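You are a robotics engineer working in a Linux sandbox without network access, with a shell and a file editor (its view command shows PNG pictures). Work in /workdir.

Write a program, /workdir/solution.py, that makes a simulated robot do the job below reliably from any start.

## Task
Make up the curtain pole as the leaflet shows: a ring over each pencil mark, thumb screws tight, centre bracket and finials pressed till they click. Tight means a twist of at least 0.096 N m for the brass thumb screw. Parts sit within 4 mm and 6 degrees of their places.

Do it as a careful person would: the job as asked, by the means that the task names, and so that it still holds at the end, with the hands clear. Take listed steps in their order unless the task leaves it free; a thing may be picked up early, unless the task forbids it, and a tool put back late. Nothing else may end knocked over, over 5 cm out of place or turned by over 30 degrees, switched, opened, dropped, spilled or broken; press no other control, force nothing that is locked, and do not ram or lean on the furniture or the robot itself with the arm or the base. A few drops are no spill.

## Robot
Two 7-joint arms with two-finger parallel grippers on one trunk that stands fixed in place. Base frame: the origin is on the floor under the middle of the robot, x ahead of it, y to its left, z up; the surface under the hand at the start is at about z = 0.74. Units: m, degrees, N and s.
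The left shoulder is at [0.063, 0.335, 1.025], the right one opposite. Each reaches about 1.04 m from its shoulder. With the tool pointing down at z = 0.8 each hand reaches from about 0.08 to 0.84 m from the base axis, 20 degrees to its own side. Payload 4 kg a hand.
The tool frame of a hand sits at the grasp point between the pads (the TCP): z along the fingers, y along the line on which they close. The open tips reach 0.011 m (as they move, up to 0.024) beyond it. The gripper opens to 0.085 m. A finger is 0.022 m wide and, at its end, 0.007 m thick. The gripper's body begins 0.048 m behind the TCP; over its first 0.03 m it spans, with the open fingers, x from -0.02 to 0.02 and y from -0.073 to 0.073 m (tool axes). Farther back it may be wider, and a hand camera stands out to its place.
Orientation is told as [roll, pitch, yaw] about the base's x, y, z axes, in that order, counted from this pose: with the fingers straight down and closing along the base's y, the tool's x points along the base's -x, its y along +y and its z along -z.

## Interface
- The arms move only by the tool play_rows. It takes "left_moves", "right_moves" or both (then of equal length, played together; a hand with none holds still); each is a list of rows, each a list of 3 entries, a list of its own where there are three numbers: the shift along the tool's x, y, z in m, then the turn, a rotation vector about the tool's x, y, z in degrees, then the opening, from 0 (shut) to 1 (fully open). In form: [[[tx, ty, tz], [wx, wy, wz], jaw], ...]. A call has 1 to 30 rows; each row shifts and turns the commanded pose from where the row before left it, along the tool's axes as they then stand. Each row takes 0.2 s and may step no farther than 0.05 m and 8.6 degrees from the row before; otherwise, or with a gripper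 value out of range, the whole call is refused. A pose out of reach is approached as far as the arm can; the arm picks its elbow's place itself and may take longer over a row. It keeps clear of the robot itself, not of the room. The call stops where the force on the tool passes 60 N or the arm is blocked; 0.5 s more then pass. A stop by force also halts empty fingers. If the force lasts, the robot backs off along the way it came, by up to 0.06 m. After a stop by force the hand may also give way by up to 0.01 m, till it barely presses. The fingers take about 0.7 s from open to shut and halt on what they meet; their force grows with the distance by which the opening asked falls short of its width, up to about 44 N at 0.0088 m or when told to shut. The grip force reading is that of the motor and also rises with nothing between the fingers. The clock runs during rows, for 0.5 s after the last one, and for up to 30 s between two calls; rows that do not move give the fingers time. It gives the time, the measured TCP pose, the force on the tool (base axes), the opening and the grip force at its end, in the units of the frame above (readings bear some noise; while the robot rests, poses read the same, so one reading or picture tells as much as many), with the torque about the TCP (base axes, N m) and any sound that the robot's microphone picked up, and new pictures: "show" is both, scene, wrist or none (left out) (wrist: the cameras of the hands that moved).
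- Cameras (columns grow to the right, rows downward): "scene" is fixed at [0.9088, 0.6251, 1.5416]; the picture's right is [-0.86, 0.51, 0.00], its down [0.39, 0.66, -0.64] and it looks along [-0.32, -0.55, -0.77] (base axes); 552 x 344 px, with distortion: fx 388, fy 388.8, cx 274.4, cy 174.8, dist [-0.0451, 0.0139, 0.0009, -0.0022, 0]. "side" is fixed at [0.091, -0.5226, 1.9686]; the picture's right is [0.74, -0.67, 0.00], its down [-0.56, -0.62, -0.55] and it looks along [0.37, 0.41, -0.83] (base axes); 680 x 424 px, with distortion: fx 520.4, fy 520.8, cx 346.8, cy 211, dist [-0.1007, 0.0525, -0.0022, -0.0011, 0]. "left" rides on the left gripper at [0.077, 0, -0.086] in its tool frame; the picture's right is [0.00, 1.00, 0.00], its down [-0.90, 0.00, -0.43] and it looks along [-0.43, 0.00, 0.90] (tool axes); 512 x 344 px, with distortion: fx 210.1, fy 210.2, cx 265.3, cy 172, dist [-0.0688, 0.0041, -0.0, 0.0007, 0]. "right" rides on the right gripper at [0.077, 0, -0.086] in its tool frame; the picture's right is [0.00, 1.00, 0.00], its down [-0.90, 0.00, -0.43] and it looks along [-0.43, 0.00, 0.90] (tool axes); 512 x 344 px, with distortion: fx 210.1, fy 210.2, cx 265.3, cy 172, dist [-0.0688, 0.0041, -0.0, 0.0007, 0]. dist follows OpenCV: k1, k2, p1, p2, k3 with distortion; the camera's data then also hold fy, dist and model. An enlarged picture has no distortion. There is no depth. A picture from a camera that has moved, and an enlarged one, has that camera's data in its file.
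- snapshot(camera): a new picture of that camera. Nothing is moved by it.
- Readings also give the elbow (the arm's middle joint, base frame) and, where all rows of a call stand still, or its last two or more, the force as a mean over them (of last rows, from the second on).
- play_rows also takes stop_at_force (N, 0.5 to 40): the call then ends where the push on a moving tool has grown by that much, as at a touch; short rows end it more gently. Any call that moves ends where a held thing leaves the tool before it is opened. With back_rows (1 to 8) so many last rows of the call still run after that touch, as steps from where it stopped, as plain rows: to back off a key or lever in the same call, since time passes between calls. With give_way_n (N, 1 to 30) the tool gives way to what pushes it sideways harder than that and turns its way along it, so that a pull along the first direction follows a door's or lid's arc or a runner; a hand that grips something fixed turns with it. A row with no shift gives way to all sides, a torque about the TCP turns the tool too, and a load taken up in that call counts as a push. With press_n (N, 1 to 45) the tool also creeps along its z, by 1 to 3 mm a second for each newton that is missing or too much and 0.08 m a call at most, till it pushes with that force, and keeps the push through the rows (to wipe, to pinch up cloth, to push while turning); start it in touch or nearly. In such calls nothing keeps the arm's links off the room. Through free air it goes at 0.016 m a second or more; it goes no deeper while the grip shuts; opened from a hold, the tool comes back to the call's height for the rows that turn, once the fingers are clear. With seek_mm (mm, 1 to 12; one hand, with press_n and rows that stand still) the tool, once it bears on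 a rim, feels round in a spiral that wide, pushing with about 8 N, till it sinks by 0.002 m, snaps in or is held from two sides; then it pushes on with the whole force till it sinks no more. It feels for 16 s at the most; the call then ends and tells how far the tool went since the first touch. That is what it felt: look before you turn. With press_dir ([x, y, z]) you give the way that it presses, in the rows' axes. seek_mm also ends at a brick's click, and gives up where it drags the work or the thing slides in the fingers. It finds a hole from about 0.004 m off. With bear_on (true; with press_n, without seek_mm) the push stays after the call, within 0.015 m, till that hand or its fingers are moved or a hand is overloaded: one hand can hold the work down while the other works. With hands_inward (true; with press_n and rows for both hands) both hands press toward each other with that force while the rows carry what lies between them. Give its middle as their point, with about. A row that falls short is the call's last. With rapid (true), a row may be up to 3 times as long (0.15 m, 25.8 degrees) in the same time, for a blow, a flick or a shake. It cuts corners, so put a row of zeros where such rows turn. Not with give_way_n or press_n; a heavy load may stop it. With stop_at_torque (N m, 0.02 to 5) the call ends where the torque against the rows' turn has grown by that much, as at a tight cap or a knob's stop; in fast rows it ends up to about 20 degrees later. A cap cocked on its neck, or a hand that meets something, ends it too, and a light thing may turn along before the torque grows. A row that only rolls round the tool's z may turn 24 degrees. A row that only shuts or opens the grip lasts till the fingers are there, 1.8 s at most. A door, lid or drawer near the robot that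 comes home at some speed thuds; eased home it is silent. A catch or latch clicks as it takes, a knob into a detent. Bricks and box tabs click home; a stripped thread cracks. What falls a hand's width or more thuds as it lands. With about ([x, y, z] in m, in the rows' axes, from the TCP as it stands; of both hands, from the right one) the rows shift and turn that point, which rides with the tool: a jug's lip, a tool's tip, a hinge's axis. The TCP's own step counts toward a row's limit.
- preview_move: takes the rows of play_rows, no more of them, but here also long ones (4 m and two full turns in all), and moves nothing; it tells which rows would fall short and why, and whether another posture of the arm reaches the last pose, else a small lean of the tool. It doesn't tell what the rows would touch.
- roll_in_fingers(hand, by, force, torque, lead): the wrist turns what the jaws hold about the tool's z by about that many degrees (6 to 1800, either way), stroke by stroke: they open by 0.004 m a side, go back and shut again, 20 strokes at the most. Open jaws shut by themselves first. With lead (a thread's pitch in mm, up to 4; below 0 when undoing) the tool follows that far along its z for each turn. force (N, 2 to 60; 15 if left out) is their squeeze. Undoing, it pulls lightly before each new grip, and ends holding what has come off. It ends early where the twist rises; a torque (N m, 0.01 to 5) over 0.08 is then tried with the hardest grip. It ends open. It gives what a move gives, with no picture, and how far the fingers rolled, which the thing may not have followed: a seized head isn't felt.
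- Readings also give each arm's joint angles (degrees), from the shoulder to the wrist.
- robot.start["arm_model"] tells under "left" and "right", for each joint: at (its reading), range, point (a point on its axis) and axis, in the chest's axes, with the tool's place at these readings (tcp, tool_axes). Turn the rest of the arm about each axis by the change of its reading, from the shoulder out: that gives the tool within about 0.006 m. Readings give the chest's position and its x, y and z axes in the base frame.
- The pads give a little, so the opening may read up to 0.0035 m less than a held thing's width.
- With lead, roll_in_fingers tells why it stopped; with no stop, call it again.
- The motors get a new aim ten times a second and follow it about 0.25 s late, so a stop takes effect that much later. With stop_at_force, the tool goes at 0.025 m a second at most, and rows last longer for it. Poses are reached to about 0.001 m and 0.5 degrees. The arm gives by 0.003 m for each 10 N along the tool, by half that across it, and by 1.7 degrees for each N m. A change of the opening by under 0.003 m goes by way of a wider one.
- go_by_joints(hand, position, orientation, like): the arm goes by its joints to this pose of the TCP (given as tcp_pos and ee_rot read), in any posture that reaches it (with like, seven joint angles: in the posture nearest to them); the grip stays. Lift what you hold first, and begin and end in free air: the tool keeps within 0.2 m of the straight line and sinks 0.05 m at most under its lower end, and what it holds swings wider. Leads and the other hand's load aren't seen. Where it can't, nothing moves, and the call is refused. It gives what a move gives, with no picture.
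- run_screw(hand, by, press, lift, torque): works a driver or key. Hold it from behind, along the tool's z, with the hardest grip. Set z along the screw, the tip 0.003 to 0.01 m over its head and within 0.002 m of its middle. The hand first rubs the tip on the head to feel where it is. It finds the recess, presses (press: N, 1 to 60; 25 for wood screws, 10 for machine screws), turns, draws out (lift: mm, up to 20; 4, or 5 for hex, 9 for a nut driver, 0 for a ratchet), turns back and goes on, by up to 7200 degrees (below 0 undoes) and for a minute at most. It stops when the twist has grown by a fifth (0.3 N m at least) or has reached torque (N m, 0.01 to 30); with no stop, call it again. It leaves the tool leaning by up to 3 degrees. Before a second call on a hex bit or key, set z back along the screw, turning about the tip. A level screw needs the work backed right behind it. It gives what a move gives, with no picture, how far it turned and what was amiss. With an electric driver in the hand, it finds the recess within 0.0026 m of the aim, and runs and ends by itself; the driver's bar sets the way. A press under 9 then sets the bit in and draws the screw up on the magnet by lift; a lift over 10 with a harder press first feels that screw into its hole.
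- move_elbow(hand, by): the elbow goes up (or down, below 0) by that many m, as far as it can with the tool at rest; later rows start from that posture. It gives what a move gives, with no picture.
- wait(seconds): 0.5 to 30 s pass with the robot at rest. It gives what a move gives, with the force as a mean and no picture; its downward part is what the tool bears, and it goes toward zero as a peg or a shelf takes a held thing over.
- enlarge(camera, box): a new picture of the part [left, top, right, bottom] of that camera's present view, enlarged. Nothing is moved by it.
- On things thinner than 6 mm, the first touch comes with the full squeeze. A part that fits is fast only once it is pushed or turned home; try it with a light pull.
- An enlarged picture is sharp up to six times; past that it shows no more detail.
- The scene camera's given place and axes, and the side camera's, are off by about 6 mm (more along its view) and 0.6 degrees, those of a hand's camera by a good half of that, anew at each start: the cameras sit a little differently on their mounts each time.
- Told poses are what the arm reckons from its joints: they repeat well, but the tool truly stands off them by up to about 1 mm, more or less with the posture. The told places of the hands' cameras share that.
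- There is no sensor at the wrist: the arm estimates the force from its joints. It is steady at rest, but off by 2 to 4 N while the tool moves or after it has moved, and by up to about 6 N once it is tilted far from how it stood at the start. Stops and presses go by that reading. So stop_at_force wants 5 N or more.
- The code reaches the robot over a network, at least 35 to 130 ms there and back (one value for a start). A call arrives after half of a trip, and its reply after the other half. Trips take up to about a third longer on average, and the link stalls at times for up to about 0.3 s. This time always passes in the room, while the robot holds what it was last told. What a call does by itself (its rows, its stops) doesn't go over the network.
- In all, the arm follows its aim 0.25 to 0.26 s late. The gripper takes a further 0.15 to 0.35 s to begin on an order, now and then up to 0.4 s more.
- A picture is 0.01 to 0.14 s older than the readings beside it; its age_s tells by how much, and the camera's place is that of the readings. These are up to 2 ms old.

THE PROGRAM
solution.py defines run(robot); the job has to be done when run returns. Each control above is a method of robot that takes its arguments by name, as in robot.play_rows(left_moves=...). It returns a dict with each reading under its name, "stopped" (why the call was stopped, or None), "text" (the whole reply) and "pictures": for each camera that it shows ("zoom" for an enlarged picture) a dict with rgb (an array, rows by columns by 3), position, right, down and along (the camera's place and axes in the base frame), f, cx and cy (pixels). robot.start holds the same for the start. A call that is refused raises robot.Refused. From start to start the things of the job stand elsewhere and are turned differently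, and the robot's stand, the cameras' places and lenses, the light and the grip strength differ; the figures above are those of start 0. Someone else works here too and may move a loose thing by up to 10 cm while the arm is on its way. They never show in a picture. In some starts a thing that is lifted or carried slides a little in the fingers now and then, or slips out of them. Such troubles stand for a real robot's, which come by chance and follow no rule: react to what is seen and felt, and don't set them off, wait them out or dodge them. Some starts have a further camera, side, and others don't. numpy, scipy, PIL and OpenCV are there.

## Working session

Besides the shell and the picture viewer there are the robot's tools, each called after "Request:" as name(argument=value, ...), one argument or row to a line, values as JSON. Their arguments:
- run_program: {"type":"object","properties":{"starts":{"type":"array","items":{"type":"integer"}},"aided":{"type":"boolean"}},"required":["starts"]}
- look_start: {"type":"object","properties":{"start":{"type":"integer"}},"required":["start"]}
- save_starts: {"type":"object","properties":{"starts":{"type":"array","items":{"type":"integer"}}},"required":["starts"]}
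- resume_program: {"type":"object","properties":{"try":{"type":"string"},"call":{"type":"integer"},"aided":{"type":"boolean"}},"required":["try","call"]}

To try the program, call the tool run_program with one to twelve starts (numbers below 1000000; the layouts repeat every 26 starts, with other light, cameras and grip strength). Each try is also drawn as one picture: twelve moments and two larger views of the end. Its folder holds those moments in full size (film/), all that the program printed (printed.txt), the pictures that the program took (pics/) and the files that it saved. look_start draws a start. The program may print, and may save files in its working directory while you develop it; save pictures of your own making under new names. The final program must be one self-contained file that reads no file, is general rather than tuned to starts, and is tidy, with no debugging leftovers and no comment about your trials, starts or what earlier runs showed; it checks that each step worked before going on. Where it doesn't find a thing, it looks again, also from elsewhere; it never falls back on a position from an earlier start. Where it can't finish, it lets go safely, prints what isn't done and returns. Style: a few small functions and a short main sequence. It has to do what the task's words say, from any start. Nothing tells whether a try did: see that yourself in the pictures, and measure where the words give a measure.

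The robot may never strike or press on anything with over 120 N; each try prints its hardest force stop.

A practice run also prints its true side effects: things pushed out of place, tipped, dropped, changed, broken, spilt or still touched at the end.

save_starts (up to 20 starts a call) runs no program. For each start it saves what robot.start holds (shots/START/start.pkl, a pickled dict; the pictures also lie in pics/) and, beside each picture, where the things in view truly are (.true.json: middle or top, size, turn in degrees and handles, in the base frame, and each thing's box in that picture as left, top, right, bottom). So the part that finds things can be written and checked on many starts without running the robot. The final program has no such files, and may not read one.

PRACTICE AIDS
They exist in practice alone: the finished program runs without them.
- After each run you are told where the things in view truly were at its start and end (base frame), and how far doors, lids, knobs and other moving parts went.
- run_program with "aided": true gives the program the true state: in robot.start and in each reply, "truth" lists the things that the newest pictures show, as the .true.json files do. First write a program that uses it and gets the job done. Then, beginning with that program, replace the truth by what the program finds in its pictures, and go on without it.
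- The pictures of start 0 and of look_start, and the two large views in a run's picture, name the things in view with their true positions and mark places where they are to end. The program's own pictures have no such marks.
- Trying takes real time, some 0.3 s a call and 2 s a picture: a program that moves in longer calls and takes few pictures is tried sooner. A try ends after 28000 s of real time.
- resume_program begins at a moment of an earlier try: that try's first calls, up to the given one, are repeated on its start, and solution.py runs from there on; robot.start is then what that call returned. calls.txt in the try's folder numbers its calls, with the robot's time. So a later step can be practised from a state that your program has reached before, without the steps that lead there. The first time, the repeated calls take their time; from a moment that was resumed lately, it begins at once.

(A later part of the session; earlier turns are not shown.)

```bash
cd /workdir/dev; cat g_survey.py h_hold.py
```

```text
# ---------------------------------------------------------------- taking stock of the table

VIEWS = (-0.02, 0.12, 0.26, 0.4, -0.1, -0.24, -0.38, -0.52)
CELL, CORNER, CELLS = 0.003, np.array([0.2, -1.1, 0.0015]), (28, 680, 370)      # a grid over the table; z, y, x
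ANYTHING, BLACK, BRASS, WIRE, BARE = range(5)
LEAST_LIKENESS = 0.27
STOCK = {BATTEN: (1, ANYTHING), RACK: (1, ANYTHING), CRADLE: (1, ANYTHING), BLOCK: (1, ANYTHING), POLE: (2, BLACK),
         CENTRE: (1, BLACK), END: (2, BLACK), FINIAL: (2, BRASS), RING: (6, WIRE), SCREW: (2, BRASS)}


def ramp(values, low, high):
    return np.clip((values - low) / (high - low), 0, 1)


def places_of(cells):
    """The x and y of cells of the grid's lowest layer, given by their numbers."""
    return CORNER[:2] + CELL * np.stack(np.divmod(cells, CELLS[2])[::-1], axis=-1)


def short_lines(level):
    """Thin dark lines in an image, without those that run straight across it for longer than a ring is wide."""
    lines = ramp(cv2.morphologyEx(level, cv2.MORPH_BLACKHAT, np.ones((7, 7), np.uint8)), 0.15, 0.5)
    bars = [cv2.line(np.zeros((49, 49), np.uint8), (0, 24 - k), (48, 24 + k), 1) for k in range(-16, 17)]
    long = np.max([cv2.morphologyEx(cv2.dilate(lines, None), cv2.MORPH_OPEN, bar) for bar in bars], axis=0)
    return np.maximum(lines - long, 0)


def materials(picture):
    """How far each pixel shows anything, black metal, brass, thin wire or the bare table, judged by the table's colour."""
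    level = np.log(cv2.GaussianBlur(picture.rgb, (0, 0), 0.7) + 4)
    table = np.median(level[level[..., 2] >= np.quantile(level[..., 2], 0.75)], axis=0)
    red, green, blue = np.moveaxis(level - table, -1, 0).astype(np.float32)
    black = ramp(-green, 0.55, 0.95) * ramp(red - blue, 0.45, 0.25)
    return np.array([np.maximum(black, ramp(red - blue, 0.1, 0.25)), black, ramp(green - (red + blue) / 2, 0.06, 0.16),
                     short_lines(2 * blue - red), ramp(green, -0.5, -0.3) * ramp(np.abs(red - blue), 0.16, 0.08)])


@functools.lru_cache(None)
def points_within(kind):
    """Some points spread through a kind's body, about its middle."""
    points = np.random.default_rng(0).uniform(kind.corners.min(0), kind.corners.max(0), (3000, 3))
    faces = [ConvexHull(solid, qhull_options="QJ").equations for solid in kind.solids]
    return points[np.any([(points @ f[:, :3].T + f[:, 3]).max(1) < -0.0007 for f in faces], axis=0)][:120] - kind.middle


class Overview:
    """Pictures of the table from above. What has been found in them is struck out, so that it is found only once."""

    def __init__(self, pictures):
        self.pictures, self.top = pictures, None
        self.shows = [materials(p) for p in pictures]
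        self.open = [np.float32([1 - p.blind] * 4) for p in pictures]

    def find_table(self):
        """The outline of the table top."""
        bare = np.max([self.level(p, shows[BARE], 0) for p, shows in zip(self.pictures, self.shows)], axis=0)
        bare = cv2.morphologyEx(np.uint8(bare > 0.5), cv2.MORPH_OPEN, np.ones((3, 3), np.uint8))
        rim = max(cv2.findContours(bare, cv2.RETR_EXTERNAL, cv2.CHAIN_APPROX_SIMPLE)[0], key=cv2.contourArea)
        self.top = cv2.fillConvexPoly(np.zeros_like(bare), cv2.convexHull(rim), 1) > 0
        return np.float32(CORNER[:2] + CELL * cv2.convexHull(rim)[:, 0])

    @staticmethod
    def level(picture, image, layer):
        """An image as it would lie on one layer of the grid."""
        M = picture.view @ pose(CORNER + (0, 0, TABLE + CELL * layer))
        lens = [[picture.f, 0, picture.centre[0]], [0, picture.f, picture.centre[1]], [0, 0, 1]]
        return cv2.warpPerspective(image, lens @ (M[:3, [0, 1, 3]] * (CELL, CELL, 1)), CELLS[:0:-1],
                                   flags=cv2.INTER_LINEAR | cv2.WARP_INVERSE_MAP)

    def strike(self, thing):
        """Wood is left open to the search for metal, which may lie on it."""
        wooden = STOCK[thing.kind][1] == ANYTHING
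        for picture, weights in zip(self.pictures, self.open):
            weights[ANYTHING if wooden else slice(None), picture.paint(thing.kind.body, thing.pose, 0.0015) > 0] = 0
            weights[:, picture.paint(thing.kind.dark, thing.pose, 0.0015) > 0] = 0

    def carve(self, material):
        """For each cell of the grid, the share of the pictures that show this material there."""
        images = [np.dstack([shows[material] * w[material], w[material]]) for shows, w in zip(self.shows, self.open)]
        sums = np.array([sum(self.level(p, image, k) for p, image in zip(self.pictures, images)) for k in range(CELLS[0])])
        return (sums[..., 0] + 0.1) / (sums[..., 1] + 0.3) * self.top

    def likeness(self, kind, T, material):
        """How much more of the material lies within a thing's outline than just around it."""
        sums = np.full((2, 2), 1e-3) * (0, 1)
        for picture, shows, weights in zip(self.pictures, self.shows, self.open):
            mask = picture.paint(kind.solids, T)
            for k, region in enumerate((mask > 0, cv2.dilate(mask, np.ones((7, 7), np.uint8)) > mask)):
                sums[k] += shows[material][region] @ weights[material][region], weights[material][region].sum()
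        return sums[0, 0] / (sums[0, 1] + 20) - sums[1, 0] / sums[1, 1]

    def guesses(self, kind, rest, filled, starts):
        """The poses in which a thing, resting so over one of these cells, lies best within the filled cells."""
        within, found = points_within(kind), []
        for yaw in yaws(kind, rest, np.clip(0.5 / np.ptp(within, axis=0).max(), 2, 15)):
            x, y, z = np.round((apply(turn(Z, yaw) @ rest, within) - CORNER * Z) / CELL).astype(int).T
            steps = (np.clip(z, 0, CELLS[0] - 1) * CELLS[1] + y) * CELLS[2] + x
            likely = starts[np.argsort(filled.take(starts[:, None] + steps[:12], mode="clip").sum(1))[-400:]]
            shares = filled.take(likely[:, None] + steps, mode="clip").mean(1)
            found += [(shares[k], likely[k], yaw) for k in np.argsort(shares)[-16:]]
        return [standing(*places_of(cell), TABLE, yaw) @ rest @ pose(-kind.middle) for _, cell, yaw in sorted(found)[-16:]]

    @staticmethod
    def guesses_askew(kind, filled):
        """The same for a thing that lies any way at all: many poses at random, bettered by ever smaller random steps."""
        within, chance = points_within(kind) / CELL, np.random.default_rng(0)
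        filled = filled - ndimage.uniform_filter(filled, (1, 31, 31))
        cells = np.argwhere(filled > 0.7 * filled.max())[:, ::-1]
        turned = Rotation.from_quat(chance.normal(size=(4000, 4))).as_matrix()
        places = chance.choice(cells, 4000) - np.einsum("nij,nj->ni", turned, chance.choice(within, 4000))
        shares = np.zeros(4000)
        for step in np.geomspace(1.5, 0.2, 60):
            tilts = Rotation.from_rotvec(chance.normal(size=places.shape) * step / np.abs(within).max()).as_matrix()
            new_turned, new_places = tilts @ turned, places + chance.normal(size=places.shape) * step / 2
            points = new_turned @ within.T + new_places[..., None]
            new_shares = ndimage.map_coordinates(filled, points.transpose(1, 0, 2)[::-1], order=1).mean(1)
            better = new_shares > shares
            turned[better], places[better], shares[better] = new_turned[better], new_places[better], new_shares[better]
            kept = np.argsort(-shares)[:max(int(0.9 * len(shares)), 24)]
            turned, places, shares = turned[kept], places[kept], shares[kept]
        return [pose(CORNER + TABLE * Z + CELL * p, R) @ pose(-kind.middle) for p, R in zip(places, turned)]

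    def refined(self, kind, guesses, material, spread=ON_TABLE):
        """The likeness and the pose of the best guess, fitted to the nearest pictures."""
        best = max(((self.likeness(kind, T, material), T) for T in guesses), key=first)
        thing = Thing(kind, best[1])
        near = sorted(self.pictures, key=lambda p: abs(p.tool[1, 3] - thing.middle[1]))[:5 if kind is BATTEN else 3]
        fitted = fit(near, thing, spread, 0.012 if kind in (BATTEN, POLE) else 0.004, pose(thing.middle))[0]
        return max(best, (self.likeness(kind, fitted, material) + 0.04, fitted), key=first)

    def find(self, kind):
        """The thing of this kind that shows best, if any; its rivals are the resting poses that show about as well."""
        material = STOCK[kind][1]
        filled = self.carve(material)
        starts = np.flatnonzero(ndimage.maximum_filter(filled[:20].max(0), 15 if kind is RING else 3) > 0.5)
        if not len(starts):
            return None
        best, T = max((self.refined(kind, self.guesses(kind, rest, filled, starts), material) for rest in kind.rests), key=first)
        thing = Thing(kind, T)
        if material != ANYTHING:
            likeness, T = self.refined(kind, self.guesses_askew(kind, filled), material, ANY_WAY)
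            log('      askew', round(float(best), 2), round(float(likeness), 2))
            if likeness > best + 0.04:
                best, thing.pose, thing.doubtful = likeness, T, True
            nearest = starts[np.argsort(np.linalg.norm(places_of(starts) - thing.middle[:2], axis=1))[:100]]
            rivals = [self.refined(kind, self.guesses(kind, rest, filled, nearest), material) for rest in kind.rests]
            thing.rivals = [T for likeness, T in rivals if likeness > best - 0.12]
            thing.doubtful |= len(thing.rivals) > 1
        log('   ', kind.name, round(float(best), 2), np.round(thing.middle, 3), thing.doubtful, len(thing.rivals))
        return thing if best > LEAST_LIKENESS else None

    def held_by(self, holder):
        """The rings that stand in the rack, or the half poles that lie in the cradle."""
        kind, material = (RING, BRASS) if holder.kind is RACK else (POLE, BLACK)
        found = [self.refined(kind, [T], material) for T in slots_of(holder)]
        log('    slots', [round(float(s), 2) for s, _ in found])
        return [Thing(kind, T, rivals=[T]) for likeness, T in found if likeness > LEAST_LIKENESS]


def above(cell, y, x=0.6):
    """Bring the nearer hand's camera over the table; gives the arm."""
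    arm = cell.arms["left" if y > -0.06 else "right"]
    arm.other.park()
    arm.travel(shift(x, np.clip(y, VIEWS[-1], max(VIEWS)), 1.03) @ leaning(0, 25))
    return arm


def overview_pictures(cell):
    pictures = []
    for y in VIEWS:
        arm = above(cell, y)
        pictures.append(arm.picture((92, 4, 440, 238)))
        if arm.load:
            pictures[-1].paint(arm.load.kind.body, arm.load.pose, 0.01, pictures[-1].blind)
    return pictures


def spigot_shows(pictures, T):
    """How much detail the pictures show where a half pole at T would have its spigot."""
    detail = [np.abs(cv2.Laplacian(np.log(cv2.GaussianBlur(p.rgb[..., 1], (0, 0), 1.5) + 10), -1))
              [p.paint([box((0, 210, 0), (10, 10, 4))], T) > p.blind] for p in pictures]
    return np.concatenate(detail + [[0]]).mean()


def roll_of(cell, pictures, ring):
    """A ring's pose with its eyelet where brass shows beside the hoop; one that shows nowhere is down in the rack."""
    view = Overview(pictures)
    for thing in cell.things:
        view.strike(thing)
    rolled = [ring.pose @ turn(Y, degrees) for degrees in range(0, 360, 5)]
    likeness = [view.likeness(EYELET, T, BRASS) for T in rolled]
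    log('    eyelet', 5 * np.argmax(likeness), round(float(max(likeness)), 2))
    return rolled[np.argmax(likeness if max(likeness) > LEAST_LIKENESS else [T[2, 2] for T in rolled])]


def look_closer(cell, thing):
    """Settle by two enlarged pictures how a thing lies, and which way round if it is a half pole or a ring."""
    points, step = apply(thing.pose, thing.kind.corners), 0.04 if thing.kind is POLE else 0.16
    pictures = [above(cell, thing.middle[1] + step * k, 0.6 + 0.04 * k).look(points, 0.02) for k in ENDS]
    believed, frame = thing.pose, pose(thing.middle)
    trials = [(T, ON_TABLE, 0) for T in thing.rivals] + [(T, ANY_WAY, 0.1) for T in [believed] + thing.rivals]
    fits = [(fit(pictures, thing, spread, 0.007, frame), handicap) for thing.pose, spread, handicap in trials]
    thing.pose = believed
    accept(thing, *max(fits, key=lambda pair: pair[0][1] - pair[1])[0])
    if thing.kind is RING:
        thing.pose = roll_of(cell, pictures, thing)
    if thing.kind is POLE:
        thing.pose = max(thing.pose, thing.pose @ shift(y=0.2015) @ turn(Z, 180), key=lambda T: spigot_shows(pictures, T))
    log('    CLOSER', thing.kind.name, np.round(thing.middle, 4), np.round(thing.pose[:3, 1], 2), np.round(thing.pose[:3, 2], 2))


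def take_stock(cell, pictures):
    """Find the batten and all loose things anew; what is seated on the batten or held in a hand is kept.
    A part that was missed in its place is given up there only if it turns up on the table."""
    view = Overview(pictures)
    cell.table = view.find_table()
    (cell.front, cell.right), cell.left = cell.table.min(0), cell.table[:, 1].max()
    batten = view.find(BATTEN)
    expect(batten, "the batten is not to be seen")
    cell.batten = cell.batten or batten
    cell.batten.pose = batten.pose @ turn(Z, 180 * (batten.pose[0, 0] < 0))
    missed = [t for t in cell.seated() if t.missing]
    cell.things = [cell.batten] + [t for t in cell.things if t.carrier and t not in missed]
    for thing in [cell.batten] + cell.seated():
        view.strike(thing)
    for kind, (count, _) in STOCK.items():
        while sum(t.kind is kind for t in cell.things) < count and (thing := view.find(kind)):
            for found in (view.held_by(thing) if kind in (RACK, CRADLE) else []) + [thing]:
                cell.things.append(found)
                view.strike(found)
        cell.things += [t for t in missed if t.kind is kind][:max(count - sum(t.kind is kind for t in cell.things), 0)]


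def settle_doubts(cell, kinds):
    """Look closer at the loose things of these kinds, and at all that the overview left in doubt."""
    for thing in cell.things:
        if thing.carrier is None and (thing.doubtful or thing.kind in kinds):
            look_closer(cell, thing)


def get_ready(cell):
    """Find everything, and learn from the batten how the hand cameras sit on their mounts."""
    pictures = overview_pictures(cell)
    take_stock(cell, pictures)
    close = []
    for arm in cell.arms.values():
        arm.other.park()
        close += batten_pictures(arm)
    agreement = calibrate(cell, close)
    log('CAL', agreement, len(close))
    expect(agreement > 0.7, "the batten does not look as it should")
    take_stock(cell, pictures)
    settle_doubts(cell, [POLE])


# ---------------------------------------------------------------- planning how to take and bring parts

class Grip:
    """A tool pose in a part's frame: the tips reach `beyond` the point, which lies `aside` of the pads' middle."""

    def __init__(self, point, heading, lean, width, beyond, aside=0.0):
        self.pose = pose(point) @ leaning(heading, lean) @ shift(-aside, 0, beyond - tip_reach(width))
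        self.width, self.wide, self.eased = width, min(width + 0.014, FULL_GAP), width + 0.008

    def coming(self, T):
        """Tool poses and openings for taking the part from T and lifting it."""
        tool = T @ self.pose
        return [tool @ shift(z=-0.07), tool, shift(z=0.06) @ tool], [self.wide, self.width]

    def bringing(self, path, S):
        """Tool poses and openings for taking the part, turned by S, along a path from above, and leaving it there."""
        tools = [T @ S @ self.pose for T in path]
        return [shift(z=0.04) @ tools[0]] + tools + [tools[-1] @ shift(z=-0.06)], [self.width] * len(path) + [self.eased]


def across_ring(roll, lean, depth):
    """A grip on the outside of a ring, with the pads' corners this deep behind its plane."""
    lean_sin, lean_cos = np.sin(np.radians(lean)), np.cos(np.radians(lean))
    grip = Grip((0, 0, 0), 90, lean, 2 * (RING_RADIUS + RING_WIRE), depth * lean_sin, (0.011 - depth * lean_cos) * (lean < 90))
    grip.pose = turn(Y, roll) @ grip.pose
    return grip


def turns(axis, step):
    return [turn(axis, a) for a in range(0, 360, step)]


# Grips in order of preference; the later ones also suit a part that lies on its side or stands on its head.
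# Spare grips serve only to move a part to where it can be taken better.
CENTRE.grips = ([Grip((0, 0, 0.068), 0, lean, 0.072, 0.016) for lean in (32, 42, 20, 52, 62, 5)]
                + [Grip((0, 0, 0.068), 0, lean, 0.072, 0.005) for lean in (60, 122)])
POLE.grips = [Grip((0, 0.09, 0), -90, lean, 0.016, beyond)
              for lean, beyond in ((30, 0.008), (15, 0.008), (0, 0.008), (15, 0.003), (0, 0.0055))]
SCREW.grips = ([Grip((0, 0, 0.0115), 0, lean, 0.02, 0.0, -0.011) for lean in (45, 55, 35)]
               + [Grip((0, 0, 0.0115), 0, 0, 0.02, 0.0), Grip((0, 0, 0.0145), 0, 55, 0.02, 0.002),
                  Grip((0, 0, 0.0085), 0, -120, 0.02, 0.003)])
RING.grips = ([Grip((0, 0, 0), 0, lean, 0.005, -0.0145) for lean in (55, 65)]
              + [Grip((0, 0, 0), 0, lean, 0.005, beyond, aside) for lean, beyond, aside in
                 ((42, -0.0125, 0.012), (30, -0.0085, 0.02), (18, -0.006, 0.023))])
RING.spare = [across_ring(roll, lean, depth) for depth in (0.005, 0.0022) for lean in (55, 90, 40)
              for roll in (0, 30, -30, 60, -60, 120, -120, 150, -150, 180)]
END.grips = ([Grip((0, 0, 0.031), 0, lean, 0.014, 0.010) for lean in (62, 70, 55)]
             + [Grip((0, 0, 0.06), 0, lean, 0.014, 0.012) for lean in (5, 25, 40)]
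             + [Grip((0, 0, 0.031), heading, 62, 0.014, 0.005) for heading in (0, 90)])
END.spare = [Grip((0, 0, 0.066), 90, lean, 0.0274, 0.009) for lean in (20, 40)]
FINIAL.grips = ([Grip((0, 0, 0.0335), 0, lean, 0.0325, 0.013) for lean in (-35, -45, 68, 55, -25, 30, 5)]
                + [Grip((0, 0, 0.0335), 0, lean, 0.0325, 0.007) for lean in (-50, 55)])
CENTRE.turns = END.turns = RING.turns = turns(Z, 180)
SCREW.turns = FINIAL.turns = turns(Z, 15)
POLE.turns = turns(Y, 10)

Way = collections.namedtuple("Way", "cost arm grip path there here thing", defaults=(None,) * 6)
NO_WAY = Way(np.inf)
CLEARANCE = shift(z=0.003)       # a part may be let go this far over its resting place if the fingers are in the way


def cheapest(ways):
    return min(ways, key=lambda way: way.cost, default=NO_WAY)


def rated_grips(kind, spare):
    """Grips with a cost for their rank."""
    return [(0.4 * k, g) for k, g in enumerate(kind.grips)] + [(3 + 0.1 * k, g) for k, g in enumerate(kind.spare) if spare]


def easiest(arm, moves, obstacles):
    """The least cost among these moves (each its tool poses and openings), and which move has it."""
    rough = np.array([strain_at(arm.side, tools[-2]) if tools[0][2, 2] < -0.15 else np.inf for tools, _ in moves])
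    best = (np.inf, 0)
    for k in np.argsort(rough):
        if rough[k] >= best[0]:
            break
        best = min(best, (arm.cost(*moves[k], obstacles), k))
    return best


def ways_to_bring(thing, path, arms):
    """The grips with which one of the arms can take the thing along the path."""
    kind, obstacles, ways = thing.kind, arms[0].cell.obstacles([thing]), []
    for arm, (rating, grip) in itertools.product(arms, rated_grips(kind, spare=len(path) == 1)):
        cost, k = easiest(arm, [grip.bringing(path, S) for S in kind.turns], obstacles)
        if np.isfinite(cost):
            ways.append(Way(cost + rating, arm, grip, path, kind.turns[k]))
    return sorted(ways, key=lambda way: way.cost)


def way_from(thing, T, ways):
    """The cheapest of these ways whose grip also suits taking the thing from T."""
    best = NO_WAY
    for way in ways:
        if way.cost < best.cost:
            moves = [way.grip.coming(T @ S) for S in thing.kind.turns]
            cost, k = easiest(way.arm, moves, way.arm.cell.obstacles([thing]))
            best = cheapest([best, way._replace(cost=way.cost + cost, here=thing.kind.turns[k], thing=thing)])
    return best


def free_spots(cell, others):
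    """A few points on the table, between the two arms, with the most room around them."""
    grid = [(x, y) for x in np.arange(0.54, 0.8, 0.02) for y in np.arange(-0.36, 0.37, 0.02) if cell.on_table(x, y)]
    room = [gaps_to(others, np.array([[x, y, TABLE + 0.01, 0]])).min() for x, y in grid]
    merit = [min(r, 0.075) - 0.08 * abs(y) - 0.1 * abs(x - 0.64) for r, (x, y) in zip(room, grid)]
    spots = []
    for k in np.argsort(merit)[::-1]:
        if room[k] > 0.03 and all(np.hypot(*np.subtract(grid[k], spot)) > 0.09 for spot in spots):
            spots.append(grid[k])
    return spots[:5]


def resting_places(cell, thing):
    """For each way in which the thing can rest, the poses in which it may be set down for a new grip."""
    kind, others = thing.kind, boxes_of([t for t in cell.things if t is not thing])
    slots = [T for holder in cell.loose({RING: RACK, POLE: CRADLE}.get(kind)) for T in slots_of(holder)]
    slots = [T for T in slots if all(np.linalg.norm(apply(T, kind.middle) - t.middle) > 0.02 for t in cell.loose(kind))]
    spots = free_spots(cell, others)
    places = [[standing(x, y, TABLE, yaw) @ rest @ shift(*-kind.middle) for x, y in spots for yaw in yaws(kind, rest, 30)]
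              for rest in kind.rests]
    return [slots] + [[T for T in poses if gaps_to(others, moved_balls(T, kind.balls)).min() > 0.01
                       and all(cell.on_table(x, y) for x, y, _ in apply(T, kind.corners))] for poses in places]


def way_by_relay(thing, ways, places, relays):
    """The first leg of a way on which the thing is set down and taken anew, up to so many times."""
    arms, best, onward = list(ways[0].arm.cell.arms.values()), NO_WAY, []
    for poses in places:
        for cost, k in sorted((way_from(thing, T, ways).cost, k) for k, T in enumerate(poses))[:12]:
            if cost + 3 < best.cost:
                firsts = [w._replace(cost=w.cost + cost) for w in ways_to_bring(thing, [CLEARANCE @ poses[k]], arms)]
                best = cheapest([best, way_from(thing, thing.pose, firsts)])
                onward += firsts
    if best is NO_WAY and onward and relays > 1:
        one_per_grip = {(way.arm, way.grip): way for way in sorted(onward, key=lambda way: -way.cost)}
        return way_by_relay(thing, sorted(one_per_grip.values(), key=lambda way: way.cost), places, relays - 1)
    return best


def plan(cell, kind, path, arms):
    """How to begin bringing a loose part of this kind along the path: straight there, or first to a resting place."""
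    things = cell.loose(kind)
    ways = ways_to_bring(things[0], path, arms) if things else []
    best = cheapest(way_from(thing, thing.pose, ways) for thing in things)
    if best.cost > 40 and ways:
        relays = (way_by_relay(thing, ways, resting_places(cell, thing), 3) for thing in things)
        relay = next((way for way in relays if way is not NO_WAY), NO_WAY)
        best = cheapest([best, relay._replace(cost=relay.cost + 20)])
    if np.isinf(best.cost):
        raise Trouble(f"no {kind.name} that can be brought to its place")
    return best


# ---------------------------------------------------------------- taking, carrying and leaving parts

def holds(arm):
    return max(0.0015, arm.grip.width - 0.0045) < arm.gap < arm.grip.width + 0.003


def check_grip(arm):
    expect(holds(arm), f"the {arm.side} hand does not hold the part")


def close_on(arm, thing, grip, hold):
    """Come to a thing from 7 cm off, steering by the camera, and shut the fingers with the tool at `hold` on it."""
    arm.open_to(max(grip.wide, 0.05))
    expect(see_standing(arm, thing, 0.012), f"the {thing.kind.name} is not where it was")
    arm.open_to(grip.wide)
    arm.go(thing.pose @ hold @ shift(z=-0.05), thing.pose @ hold)
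    expect(see_standing(arm, thing, 0.004), f"the {thing.kind.name} is not between the fingers")
    arm.settle(thing.pose @ hold)
    arm.open_to(0)
    arm.grip = grip
    check_grip(arm)
    see_standing(arm, thing, 0.002)


def grasp(way):
    arm, thing = way.arm, way.thing
    arm.other.park()
    arm.travel(*way.grip.coming(thing.pose @ way.here)[0])
    close_on(arm, thing, way.grip, way.here @ way.grip.pose)
    thing.pose = thing.pose @ way.here @ inv(way.there)
    thing.ride(arm)


def check_load(arm):
    check_grip(arm)
    expect(see_load(arm), f"the {arm.load.kind.name} has shifted in the fingers")


def let_go(arm, carrier, local):
    thing = arm.load
    arm.open_to(arm.grip.eased)
    thing.carrier, thing.local, arm.lane = carrier, local, []
    arm.go(arm.pose @ shift(z=-0.06))


def set_down(arm, T):
    """Lower the load to the resting place under T; a rack or cradle there is looked at first."""
    check_grip(arm)
    see_load(arm)
    T = inv(CLEARANCE) @ T
    for holder in arm.cell.loose(RACK) + arm.cell.loose(CRADLE):
        if any(apart(T, slot)[0] < 0.002 for slot in slots_of(holder)):
            in_holder = inv(holder.pose) @ T
            see_standing(arm, holder, 0.004)
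            T = holder.pose @ in_holder
    arm.settle(shift(z=0.024) @ T @ inv(arm.load.local))
    arm.move(shift(z=-0.025) @ arm.aim, speed=0.02, stop_at_force=7)
    let_go(arm, None, T)


def carry(way):
    arm, lane = way.arm, way.grip.bringing(way.path, way.there)[0]
    grasp(way)
    arm.go(shift(z=0.06) @ arm.aim, speed=0.08)
    check_grip(arm)
    arm.travel(*lane)
    check_grip(arm)
    arm.lane = lane[:-1]


def put_away(arm):
    """Set the load down wherever that can be done with the present grip."""
    thing, grip = arm.load, copy.copy(arm.grip)
    grip.pose = inv(thing.local)
    for poses in resting_places(arm.cell, thing):
        poses = [CLEARANCE @ T @ S for T in poses for S in thing.kind.turns]
        moves = [grip.bringing([T], UPRIGHT) for T in poses]
        cost, k = easiest(arm, moves, arm.cell.obstacles())
        if np.isfinite(cost):
            arm.other.park()
            arm.travel(*moves[k][0])
            return set_down(arm, poses[k])
    raise Trouble(f"nowhere to set the {thing.kind.name} down")


def note_loss(arm):
    """A part that slipped out while it was being fitted may have stayed on the work; any other has to be found anew."""
    cell, lost = arm.cell, arm.load
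    lost.ride(cell.batten)
    lost.missing = True
    if lost.place is not None and abs(lost.local[2, 3] - lost.place[2, 3]) < 0.012 and arm.lane:
        lost.local = shift(y=lost.local[1, 3] - lost.place[1, 3]) @ lost.place
    else:
        cell.things.remove(lost)


def back_off(arm):
    """Take a hand out of the work: with a load, by the way it came; without, straight back."""
    cell, arm.aim = arm.cell, arm.pose
    if arm.load and not holds(arm):
        note_loss(arm)
    if not arm.load:
        if arm.gap > 0.002 and arm.opening == 0:
            arm.open_to(arm.gap + 0.01)
        if gaps_to(cell.obstacles(), moved_balls(arm.pose, arm.balls())).min() < 0.008:
            arm.move(arm.pose @ shift(z=-0.05), speed=0.05, stop_at_force=15)
    elif arm.lane:
        legs = [min(apart(arm.pose, T)[0] for T in along_path(leg, 0.002)) for leg in zip(arm.lane, arm.lane[1:])]
        offset = np.argmin(np.round(legs, 3))
        arm.move(*arm.lane[offset::-1], speed=0.05, stop_at_force=15)
    arm.lane = []


def recover(cell):
    """After a trouble: free both hands, see anew where everything is, and set down what is still held."""
    for arm in sorted(cell.arms.values(), key=lambda arm: arm.load is None):
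        back_off(arm)
    if cell.batten:
        take_stock(cell, overview_pictures(cell))
    for arm in cell.arms.values():
        if arm.load:
            put_away(arm)
    settle_doubts(cell, [CENTRE, POLE, SCREW, RING, END, FINIAL])


def fetch(cell, kind, path, arms=None):
    """Bring a loose part of this kind to above the start of a path to its place; gives the arm that holds it."""
    for _ in range(5):
        places = [cell.batten.pose @ T for T in path]
        way = plan(cell, kind, places, arms or list(cell.arms.values()))
        carry(way)
        if way.path is places:
            way.thing.place = path[-1]
            check_load(way.arm)
            check_batten(way.arm, path[0][1, 3])
            return way.arm
        set_down(way.arm, way.path[0])
    raise Trouble(f"no good grip on the {kind.name}")


def tool_for(arm, local):
    """The tool pose that puts the load at this pose on the batten."""
    return arm.cell.batten.pose @ local @ inv(arm.load.local)


def on_batten(cell, thing):
    return inv(cell.batten.pose) @ thing.pose


def line_up(arm, local):
    """Bring the load to this pose on the batten, look at both from there, and trim."""
    arm.go(tool_for(arm, local))
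    check_load(arm)
    check_batten(arm, local[1, 3])
    arm.settle(tool_for(arm, local))
```

```bash
cd /workdir/dev; cat i_steps.py k_main.py m_full.py m_drop.py
```

```text
# ---------------------------------------------------------------- places on the batten (end is 1 or -1, along its y)

POLE_START, POLE_END, SLEEVE_MIDDLE, SHOE_STOP = 0.002, 0.204, 0.02, 0.1945
DROOP = 2.3          # degrees by which a half pole hangs in the centre bracket until its end bracket carries it
THREAD, THREAD_LENGTH = 6 * 360, 0.006     # from a thumb screw's first touch to its seat
FLUTES = 24
HANGING = POLE_RADIUS + RING_WIRE - RING_RADIUS


def facing(end):
    return turn(Z, 90 - 90 * end)


def sleeve(end):
    """The frame about which a half pole tilts; y points to the pole's tip."""
    return facing(end) @ shift(0, SLEEVE_MIDDLE, POLE_AXIS)


def pole_place(end, droop=0.0):
    return sleeve(end) @ turn(X, -droop) @ shift(y=POLE_START - SLEEVE_MIDDLE)


def screw_place(end, to_go=0.0):
    return shift(0, SLEEVE_MIDDLE * end, POLE_AXIS + POLE_RADIUS + THREAD_LENGTH * to_go / THREAD)


def around(pole, y, drop=0.0):
    """The place of a ring that is around a seated pole, at this distance along the batten."""
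    start, along = pole.local[:3, 3], pole.local[:3, 1]
    return pose(start + along * (y - start[1]) / along[1] + drop * Z)


def seated_at(cell, kind, place):
    middle = pose(kind.middle)
    return next((t for t in cell.seated(kind) if apart(t.place @ middle, place @ middle)[0] < 0.012), None)


def pole_at(cell, end):
    return seated_at(cell, POLE, pole_place(end))


def arm_at(cell, end):
    return cell.arms["left" if end > 0 else "right"]


def rehang_rings(cell, end):
    """The rings follow their half pole."""
    pole = pole_at(cell, end)
    for ring in cell.seated(RING):
        if ring.place[1, 3] * end > 0:
            ring.local, ring.place = (around(pole, T[1, 3], HANGING) for T in (ring.local, ring.place))


def check_pole(arms, end, droop_spread=0.3):
    """Look at a seated half pole, which has some play in its sleeve."""
    cell = arms[0].cell
    pole, swung = pole_at(cell, end), [turn(Z, degrees * e) for degrees in (1.2, 2.4) for e in ENDS]
    pictures = [arm.look(apply(pole.pose, box((0, 130, 0), (16, 180, 16)))) for arm in arms]
    fits = fits_from(pictures, pole, (0.4, 2, 0.4, droop_spread, 0, 1), cell.batten.pose @ sleeve(end), swung)
    pole.missing = not accept(pole, *fits[0])
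    expect(not pole.missing, "the half pole is not in its place")
    rehang_rings(cell, end)


# ---------------------------------------------------------------- pressing, holding down and checking

def hand_boxes(T, gap):
    """The room that a hand takes, roughly."""
    return [(T @ shift(x, 0, z), size) for x, z, size in (
        (0, 0.005, (0.03, gap + 0.03, 0.045)), (0, -0.05, (0.042, 0.6 * gap + 0.085, 0.07)),
        (0, -0.2, (0.088, 0.088, 0.24)), (0.07, -0.135, (0.07, 0.09, 0.125)))]


def bring_tips(arm, points, direction, beside):
    """Bring the shut fingers just short of one of these points of the work, to push along a direction (batten
    frame), clear of the other hand at the poses `beside`. Gives the poses by which to go back."""
    cell = arm.cell
    toward = [cell.batten.pose @ pose(point, Rotation.align_vectors(direction, -Z)[0].as_matrix()) for point in points]
    tips = [T @ Grip((0, 0, 0.007), heading, lean, 0, 0, -0.009 * (lean > 0)).pose
            for T in toward for lean in (0, 20, 35, 50) for heading in range(0, 360, 30)]
    moves = [([T @ shift(z=-0.06), T, T], [0, 0]) for T in tips]
    room = [(T, np.add(size, 0.04)) for tool in beside for T, size in hand_boxes(tool, arm.other.gap)]
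    cost, k = easiest(arm, moves, cell.obstacles(more=room))
    expect(np.isfinite(cost), "no room to press on the work")
    arm.open_to(0)
    arm.travel(*moves[k][0])
    arm.go(moves[k][0][-1])
    return moves[k][0][1::-1]


@contextlib.contextmanager
def held_down(arm, end, beside=()):
    """While this arm pushes along the batten at one end, the other holds it down toward the other end."""
    helper = arm.other
    points = [(0, -0.238 * end, PLATE_TOP), (-0.02, -0.238 * end, PLATE_TOP), (-0.028, -0.13 * end, 0.022)]
    back = bring_tips(helper, points, -Z, [arm.pose, *beside])
    helper.press(-Z, 25, bear_on=True)
    try:
        yield
    finally:
        helper.move(shift(z=0.03) @ helper.pose)
        helper.aim = helper.pose
    helper.go(back[-1])


def press_till_click(arm, part, direction, forces):
    """Press along a direction, harder each time, until the part has been heard to click."""
    for newtons in forces:
        if not arm.cell.clicked:
            arm.press(direction, newtons)
    arm.press(direction, 1)
    part.fast = arm.cell.clicked


def push_with_tips(arm, part, point, direction, forces):
    """Push a seated part home by a point of it."""
    back = bring_tips(arm, [apply(part.local, point)], direction, [arm.other.pose])
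    arm.cell.clicked = False
    press_till_click(arm, part, direction, forces)
    arm.go(*back)


def push_inward(cell, part, point, end, forces):
    arm = arm_at(cell, end)
    arm.park()
    with held_down(arm, end):
        push_with_tips(arm, part, point, -end * Y, forces)


def look_over(cell, y):
    """Bring the nearer hand's camera before this place along the batten; gives the arm."""
    target = apply(cell.batten.pose, (0, y, 0.07))
    arm = arm_at(cell, target[1] + 0.06)
    arm.other.park()
    view = viewpoint(target, yaw_of(cell.batten.pose), 55, 0.22)
    if np.any(np.greater(apart(arm.pose, view), (0.05, 10))):
        arm.travel(view)
    return arm


def sits(arm, part):
    """Whether a part is seen within 3 mm of its place along the batten, near it otherwise, and within 5 degrees."""
    middle = apply(part.place, part.kind.middle)
    check_batten(arm, middle[1])
    picture = arm.look(apply(part.pose, part.kind.corners), 0.012)
    spread = (1.5, 3, 1, 3, 0, 5) if part.kind is RING else (1.5, 3, 1, 1, 1, 1)
    frame = arm.cell.batten.pose @ pose(apply(part.local, part.kind.middle))
    part.missing = not accept(part, *fits_from([picture], part, spread, frame, NEARBY)[0])
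    if part.kind is RING and not part.missing:
        see_seam(picture, part)
    error, degrees = apply(part.local, part.kind.middle) - middle, apart(part.local, part.place)[1]
    log('    PLACE', part.kind.name, not part.missing, np.round(error * 1000, 1), np.round(rotvec(part.local @ inv(part.place)), 1))
    return not part.missing and abs(error[1]) < 0.003 and np.linalg.norm(error) < 0.007 and degrees < 5


def confirm(cell, part, mend):
    """Look at a part that has been left on the batten, and mend its seat if need be."""
    for tries_left in (2, 1, 0):
        if sits(look_over(cell, apply(part.place, part.kind.middle)[1]), part):
            part.local = part.place
            return
        expect(tries_left and not part.missing, f"the {part.kind.name} is not in its place")
        mend()


def slide_in(arm, start, home, direction, newtons):
    """Slide the load from one pose on the batten to another, a little past it, and see that it got there."""
    arm.cell.clicked = False
    for _ in range(3):
        line_up(arm, start)
        arm.move(tool_for(arm, pose(0.003 * direction) @ home), speed=0.025, stop_at_force=newtons)
        if arm.cell.clicked:
            return
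        check_batten(arm, home[1, 3])
        check_grip(arm)
        see_load(arm)
        log('    SHORT', (home[:3, 3] - on_batten(arm.cell, arm.load)[:3, 3]) * 1000)
        if (home[:3, 3] - on_batten(arm.cell, arm.load)[:3, 3]) @ direction < 0.003:
            return
    raise Trouble(f"the {arm.load.kind.name} does not go in")


# ---------------------------------------------------------------- the leaflet's steps
# Each step does what is still to be done of it, and then looks at the result.

def make_room(cell):
    """Parts that the growing work would hem in are first moved to where the hands can get at them."""
    work = Thing(WORK, np.eye(4))
    work.carrier = cell.batten
    for thing in cell.loose(SCREW) + cell.loose(END) + cell.loose(FINIAL):
        ways = [Way(rating, arm, grip) for arm in cell.arms.values() for rating, grip in rated_grips(thing.kind, spare=True)]
        cell.things.append(work)
        later, places = way_from(thing, thing.pose, ways).cost, resting_places(cell, thing)
        cell.things.remove(work)
        if later > way_from(thing, thing.pose, ways).cost + 12:
            way = way_by_relay(thing, ways, places, 1)
            if way is not NO_WAY:
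                carry(way)
                set_down(way.arm, way.path[0])


def fit_centre_bracket(cell):
    home = shift(z=PLATE_TOP)
    if not seated_at(cell, CENTRE, home):
        start = shift(z=0.022) @ home
        arm = fetch(cell, CENTRE, [start, home])
        slide_in(arm, start, shift(z=0.003) @ home, -Z, 8)
        press_till_click(arm, arm.load, -Z, (12, 20))
        let_go(arm, cell.batten, home)
    bracket = seated_at(cell, CENTRE, home)

    def press():
        push_with_tips(look_over(cell, 0), bracket, (0, 0, BLOCK_TOP - PLATE_TOP), -Z, (15, 28, 40))

    confirm(cell, bracket, press)
    if not bracket.fast:
        press()
    expect(bracket.fast, "the centre bracket has not clicked")


def fit_pole(cell, end):
    home = pole_place(end)
    if not pole_at(cell, end):
        start = home @ shift(y=0.042)
        arm = fetch(cell, POLE, [start, home], [arm_at(cell, end)])
        with held_down(arm, end, [tool_for(arm, home)]):
            slide_in(arm, start, home, -end * Y, 14)
            arm.load.place = pole_place(end, DROOP)
            let_go(arm, cell.batten, arm.load.place)
    pole = pole_at(cell, end)
    confirm(cell, pole, lambda: push_inward(cell, pole, (0, 0.216, 0), end, (12,)))


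def start_screw(cell, end):
    """Stand a thumb screw in its hole and give it the first part of a turn."""
    resting = screw_place(end, THREAD)
    start = shift(z=0.009) @ resting
    arm = fetch(cell, SCREW, [start, resting, resting @ turn(Z, -20), resting @ turn(Z, -40)])
    arm.load.place = screw_place(end)
    for _ in range(3):
        line_up(arm, start)
        arm.move(tool_for(arm, shift(z=-0.005) @ resting), speed=0.01, stop_at_force=5)
        height = on_batten(cell, arm.load)[2, 3] - resting[2, 3]
        log('    screw rests at', height * 1000)
        if height < 0.0014:
            break
    arm.move(*[tool_for(arm, shift(z=height - 0.002) @ resting @ turn(Z, -a)) for a in range(0, 41, 8)])
    let_go(arm, cell.batten, screw_place(end, THREAD - 40))


def flute_phase(picture, screw):
    """Where the flutes of a screw's knob stand, as an angle in which a whole turn is one flute."""
    a = np.linspace(0, 2 * np.pi, 240, endpoint=False)
    rim = np.stack([np.c_[r * np.cos(a), r * np.sin(a), np.full(len(a), 0.0217)] for r in (0.0085, 0.009, 0.0095)])
    uv = picture.pixels(apply(picture.view @ screw.pose, rim))
    level = np.log(picture.colours(uv).sum(2) + 10)
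    level -= ndimage.uniform_filter1d(level, len(a) // FLUTES, mode="wrap")
    return np.degrees(np.angle(np.sum(level * ~picture.under(picture.blind, uv) * np.exp(1j * FLUTES * a))))


def swings(cell, end, heading, grip, degrees):
    """Tool poses that turn a seated screw clockwise, about this heading of the hand."""
    steps = np.linspace(degrees / 2, -degrees / 2, int(degrees / 8.4) + 2)
    return [cell.batten.pose @ screw_place(end) @ turn(Z, heading + a) @ grip.pose for a in steps]


def stroke(arm, tools):
    """Grip the knob, turn it through these tool poses, let go and swing back."""
    arm.open_to(0)
    expect(abs(arm.gap - SCREW.grips[0].width) < 0.003, "the fingers have missed the thumb screw")
    arm.move(*tools[1:], spin=45)
    arm.opening = 0.028
    arm.play(arm.still() + arm.rows(tools[-2::-1], 0.1, 45))


def see_knob(arm, screw):
    """Follow the batten, which may shift a little under the strokes, by the knob between the fingers."""
    picture = arm.look(apply(screw.pose, (0, 0, 0.018)), 0.02)
    local = screw.local
    screw.missing = not refit([picture], screw, (5, 5, 0.1, 0.1, 0.1, 0), 0.007)
    expect(not screw.missing, "the thumb screw is not in its hole")
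    drift, phase = screw.pose @ inv(local) @ inv(arm.cell.batten.pose), flute_phase(picture, screw)
    arm.cell.batten.pose, screw.local = drift @ arm.cell.batten.pose, local
    return phase


def reach_knob(cell, screw, end):
    """Bring a hand over a screw's knob; gives the arm, and the heading and grip that suit the strokes."""
    choices = [(arm, heading, grip) for arm in cell.arms.values() for heading in range(-60, 61, 15) for grip in SCREW.grips[:3]]
    moves = [swings(cell, end, heading, grip, 80)[::2] for _, heading, grip in choices]
    obstacles = cell.obstacles([screw])
    costs = [c[0].cost([m[0] @ shift(z=-0.06)] + m, [0.028] * len(m), obstacles) for c, m in zip(choices, moves)]
    expect(np.isfinite(min(costs)), "no room to turn the thumb screw")
    (arm, heading, grip), tools = choices[np.argmin(costs)], moves[np.argmin(costs)]
    arm.other.park()
    arm.travel(tools[0] @ shift(z=-0.06), *tools)
    arm.open_to(0.034)
    check_batten(arm, 0)
    see_knob(arm, screw)
    arm.go(swings(cell, end, heading, grip, 80)[0])
    return arm, heading, grip


def tighten_screw(cell, screw, end):
    """Turn a started screw with long strokes to near its seat, then with short ones until the pads, at their
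    hardest grip, slip on the knob twice running: that takes about twice the twist that counts as tight."""
    arm, heading, grip = reach_knob(cell, screw, end)
    to_go = min((screw.local[2, 3] - screw.place[2, 3]) / THREAD_LENGTH, 1) * THREAD
    for count in range(int(to_go - 100) // 80):
        if count % 6 == 0:
            see_knob(arm, screw)
            arm.settle(swings(cell, end, heading, grip, 80)[0])
        stroke(arm, swings(cell, end, heading, grip, 80))
        screw.local = screw_place(end, to_go - 80 * (count + 1))
    slips, short = 0, 1.5 * 360 / FLUTES
    arm.go(*swings(cell, end, heading + 25, grip, 30), swings(cell, end, heading, grip, short)[0])
    phase = see_knob(arm, screw)
    for _ in range(int(1.2 * THREAD / short)):
        arm.settle(swings(cell, end, heading, grip, short)[0])
        stroke(arm, swings(cell, end, heading, grip, short))
        before, phase = phase, see_knob(arm, screw)
        slips = slips + 1 if abs((phase - before + 180) % 360 - 180) < 50 else 0
        log('    flute', round((phase - before) % 360), slips)
        if slips == 2:
            screw.local, screw.fast = screw.place, True
            break
    arm.go(arm.aim @ shift(z=-0.06))
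    expect(screw.fast, "the thumb screw does not get tight")


def fit_screw(cell, end):
    if not seated_at(cell, SCREW, screw_place(end)):
        start_screw(cell, end)
    screw = seated_at(cell, SCREW, screw_place(end))
    if not screw.fast:
        tighten_screw(cell, screw, end)
    confirm(cell, screw, lambda: tighten_screw(cell, screw, end))


def lower_ring(arm, end, y):
    """Take the ring, which is around the pole, to this place along it and let it hang there."""
    pole = pole_at(arm.cell, end)
    arm.go(tool_for(arm, around(pole, y)), speed=0.08)
    check_load(arm)
    check_batten(arm, y)
    check_pole([arm], end)
    arm.settle(tool_for(arm, around(pole, y, HANGING + 0.002)))
    arm.move(tool_for(arm, around(pole, y, HANGING - 0.001)), speed=0.02)
    arm.load.place = around(pole, y, HANGING)
    let_go(arm, arm.cell.batten, arm.load.place)


def shift_ring(cell, ring, end, y):
    """Take a ring that hangs beside its mark and hang it anew."""
    pole = pole_at(cell, end)
    path = [cell.batten.pose @ T for T in (ring.local, around(pole, ring.local[1, 3]), around(pole, y))]
    way = cheapest(ways_to_bring(ring, path, list(cell.arms.values())))
    expect(way is not NO_WAY, "no room to shift the ring")
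    grasp(way._replace(here=way.there, thing=ring))
    way.arm.go(tool_for(way.arm, around(pole, on_batten(cell, ring)[1, 3])), speed=0.03)
    lower_ring(way.arm, end, y)


def hang_ring(cell, end, mark):
    pole, y = pole_at(cell, end), mark * end
    if not seated_at(cell, RING, around(pole, y, HANGING)):
        arm = fetch(cell, RING, [around(pole, 0.24 * end), around(pole, y), around(pole, y, HANGING + 0.0006)])
        check_pole([arm], end)
        arm.go(tool_for(arm, around(pole, 0.24 * end)))
        lower_ring(arm, end, y)
    ring = seated_at(cell, RING, around(pole, y, HANGING))
    confirm(cell, ring, lambda: shift_ring(cell, ring, end, y))


@contextlib.contextmanager
def held_level(arm, end, beside):
    """While this arm works at the pose `beside`, the other takes the drooping pole between two rings and levels it."""
    cell, helper, pole = arm.cell, arm.other, pole_at(arm.cell, end)
    point = np.array([0, (MARKS[0] + MARKS[1]) / 2 - POLE_START, 0])
    holds = [pose(point) @ turn(Y, -roll * end) @ Grip((0, 0, 0), -90, -skew, 0.016, 0.008).pose
             for skew in (15, 0, 30) for roll in (70, 55, 40)]
    moves = [([pole.pose @ hold @ shift(z=-0.06), pole.pose @ hold], [0.03]) for hold in holds]
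    cost, k = easiest(helper, moves, cell.obstacles([pole], hand_boxes(beside, arm.gap)))
    expect(np.isfinite(cost), "no room to lift the half pole")
    helper.open_to(0.03)
    helper.travel(*moves[k][0])
    check_pole([helper, arm], end, 0.5)
    helper.go(pole.pose @ holds[k])
    helper.open_to(0)
    in_hand = inv(helper.pose) @ pole.pose
    pole.pose = helper.pose @ shift(y=-apply(in_hand, point)[1]) @ in_hand
    for _ in range(3):
        pivot, in_hand = cell.batten.pose @ sleeve(end), inv(helper.pose) @ pole.pose
        lift = pose(R=Rotation.align_vectors(Y, (inv(pivot) @ pole.pose)[:3, 1])[0].as_matrix())
        helper.settle(pivot @ lift @ inv(pivot) @ helper.pose)
        pole.pose = helper.pose @ in_hand
        check_pole([helper, arm], end, 1)
        if apart(around(pole, POLE_END * end), shift(0, POLE_END * end, POLE_AXIS))[0] < 0.001:
            break
    yield
    helper.open_to(0.03)
    helper.go(helper.pose @ shift(z=-0.06))


def slide_into_shoe(arm, end, start, home):
    """Lower the end bracket onto the batten beyond the pole's tip, and slide it over the pole into its shoe."""
    for _ in range(3):
        line_up(arm, start)
        arm.move(tool_for(arm, shift(z=-0.008) @ start), speed=0.008, stop_at_force=6)
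        sunk = on_batten(arm.cell, arm.load)[2, 3] - PLATE_TOP - 0.0005
        arm.move(tool_for(arm, shift(0, -0.003 * end, sunk) @ home), speed=0.02, stop_at_force=10)
        check_batten(arm, 0.17 * end)
        check_grip(arm)
        if on_batten(arm.cell, arm.load)[1, 3] * end < SHOE_STOP + 0.008:
            return
        arm.go(tool_for(arm, shift(z=-0.004) @ start), speed=0.04)
    raise Trouble("the end bracket does not go into its shoe")


def fit_end_bracket(cell, end):
    home = shift(0, SHOE_STOP * end, PLATE_TOP)
    if not seated_at(cell, END, home):
        start = shift(0, 0.04 * end, 0.004) @ home
        beyond = shift(y=0.016 * end) @ start
        arm = fetch(cell, END, [beyond, start, shift(z=-0.004) @ start, home], [arm_at(cell, end)])
        with held_level(arm, end, tool_for(arm, home)):
            arm.go(tool_for(arm, beyond))
            slide_into_shoe(arm, end, start, home)
        let_go(arm, cell.batten, home)
    bracket, pole = seated_at(cell, END, home), pole_at(cell, end)
    pole.local = pole.place = pole_place(end, 0.3)
    rehang_rings(cell, end)
    confirm(cell, bracket, lambda: push_inward(cell, bracket, (0, 0.007 * end, 0.02), end, (12,)))


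def fit_finial(cell, end):
    home = facing(end) @ shift(0, POLE_END, POLE_AXIS) @ turn(X, -90)
    if not seated_at(cell, FINIAL, home):
        start = home @ shift(z=0.022)
        arm = fetch(cell, FINIAL, [start, home], [arm_at(cell, end)])
        with held_down(arm, end, [tool_for(arm, home)]):
            slide_in(arm, start, home @ shift(z=0.003), -end * Y, 8)
            press_till_click(arm, arm.load, -end * Y, (10, 15, 20))
            let_go(arm, cell.batten, home)
    finial = seated_at(cell, FINIAL, home)

    def press():
        push_inward(cell, finial, (0, 0, 0.05), end, (12, 20, 28))

    confirm(cell, finial, press)
    if not finial.fast:
        press()
    expect(finial.fast, "the finial has not clicked")


# ---------------------------------------------------------------- the job

def clear_hands(cell):
    for arm in cell.arms.values():
        arm.park()


def leaflet():
    """The steps of the job in their order: what each is called, and how it is done."""
    sides = list(zip(("left", "right"), ENDS))
    return ([("centre bracket", fit_centre_bracket)]
            + [(f"{side} half pole", fit_pole, end) for side, end in sides]
            + [(f"{side} thumb screw", fit_screw, end) for side, end in sides]
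            + [(f"{side} ring {k + 1}", hang_ring, end, mark) for side, end in sides for k, mark in enumerate(MARKS)]
            + [(f"{side} end bracket", fit_end_bracket, end) for side, end in sides]
            + [(f"{side} finial", fit_finial, end) for side, end in sides])
def attempt(cell, name, step, *arguments):
    for tries in range(4):
        try:
            if tries: recover(cell)
            step(cell, *arguments)
            return True
        except Trouble as trouble:
            log('TROUBLE', name, trouble, [f'{f.name}:{f.lineno}' for f in traceback.extract_tb(trouble.__traceback__)[1:-1]]); builtins.print('TROUBLE', name, str(trouble)[:50])
            save_state(cell, f'trouble{Dev.calls}')
            if 'truth' in cell.robot.start: alltruth(cell)
    return False
def alltruth(cell):
    tt=[]
    for cam in ('scene','side'):
        if cam in cell.robot.start['pictures']:
            for t in cell.call('snapshot',camera=cam).get('truth') or []:
                if not any(o['name']==t['name'] and o['centre']==t['centre'] for o in tt): tt.append(t)
    log('ALLTRUE',[(t['name'].split()[-1],t['centre'],t['yaw'],t['tilt']) for t in tt])
_plan=plan
def plan(cell,kind,path,arms):
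    w=_plan(cell,kind,path,arms); log('  PLAN',kind.name,w.arm.side,'grip',(kind.grips+kind.spare).index(w.grip),round(w.cost,1),'direct' if w.path is path else 'RELAY'); return w
if globals().get('QUICK'):
    def fit_screw(cell,end):
        if not seated_at(cell, SCREW, screw_place(end)): start_screw(cell,end)
        s=seated_at(cell, SCREW, screw_place(end)); s.missing=False
@guarded
def run(robot):
    cell=load_state(robot,STATE) if 'STATE' in globals() else Cell(robot)
    if getattr(cell,'troubled',0): recover(cell)
    steps=[("finding the parts", get_ready), ("making room", make_room)]+leaflet()+leaflet()*(not globals().get('QUICK'))+[('clear',clear_hands)]
    for k,(name,*step) in enumerate(steps):
        if k<getattr(cell,'step',0): continue
        log('STEP',k,name); cell.step=k; cell.troubled=0; save_state(cell,f'{k}'); cell.troubled=1
        if not attempt(cell,name,*step): builtins.print('NOT DONE',name); return
        if k<17: tr(cell,'')
        if k>=globals().get('LAST',99): return
def alltruth(cell):
    tt=[]
    for cam in ('scene','side'):
        if cam in cell.robot.start['pictures']:
            for t in cell.call('snapshot',camera=cam).get('truth') or []:
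                if not any(o['name']==t['name'] and o['centre']==t['centre'] for o in tt): tt.append(t)
    return tt
@guarded
def run(robot):
    cell=Cell(robot); get_ready(cell); save_state(cell,'1')
    rng=np.random.default_rng(int(abs(cell.batten.pose[1,3])*1e6))
    before=alltruth(cell)
    for n,kind in enumerate([RING,FINIAL,POLE,RING,END,SCREW,RING,CENTRE,FINIAL,POLE,RING]):
        try:
            ways=[Way(0.4*rank,arm,grip,None,UPRIGHT) for arm in cell.arms.values() for rank,grip in enumerate(kind.grips)]
            things=cell.loose(kind); way=way_from(t:=things[rng.integers(len(things))],t.pose,ways)
            arm=way.arm; grasp(way)
            arm.go(shift(z=0.06)@arm.aim,speed=0.08)
            if not holds(arm): log('REAL SLIP')
            arm.go(pose(np.r_[rng.normal(size=2)*0.006*(n%2),rng.uniform(0.002,0.02)])@arm.aim)
            arm.open_to(arm.grip.width+0.004); cell.things.remove(t); cell.call('wait',seconds=3); arm.park()
            now=alltruth(cell)
            log('DROP',kind.name,'from',np.round(t.middle*0+apply(way.thing.pose,kind.middle),3),[(x['name'].split()[-1],x['centre'],x['yaw'],x['tilt']) for x in now if not any(o['name']==x['name'] and np.allclose(o['centre'],x['centre'],atol=0.002) for o in before)],
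                'GONE',[(x['name'].split()[-1],x['centre']) for x in before if not any(o['name']==x['name'] and np.allclose(o['centre'],x['centre'],atol=0.002) for o in now)])
            before=now
        except Exception as e:
            log('ERR',kind.name,repr(e))
            for a in cell.arms.values():
                if a.load: cell.things.remove(a.load)
                back_off(a)
    overview_pictures(cell); save_state(cell,'end')
    pickle.dump(alltruth(cell),open('truth_end.pkl','wb'))
```

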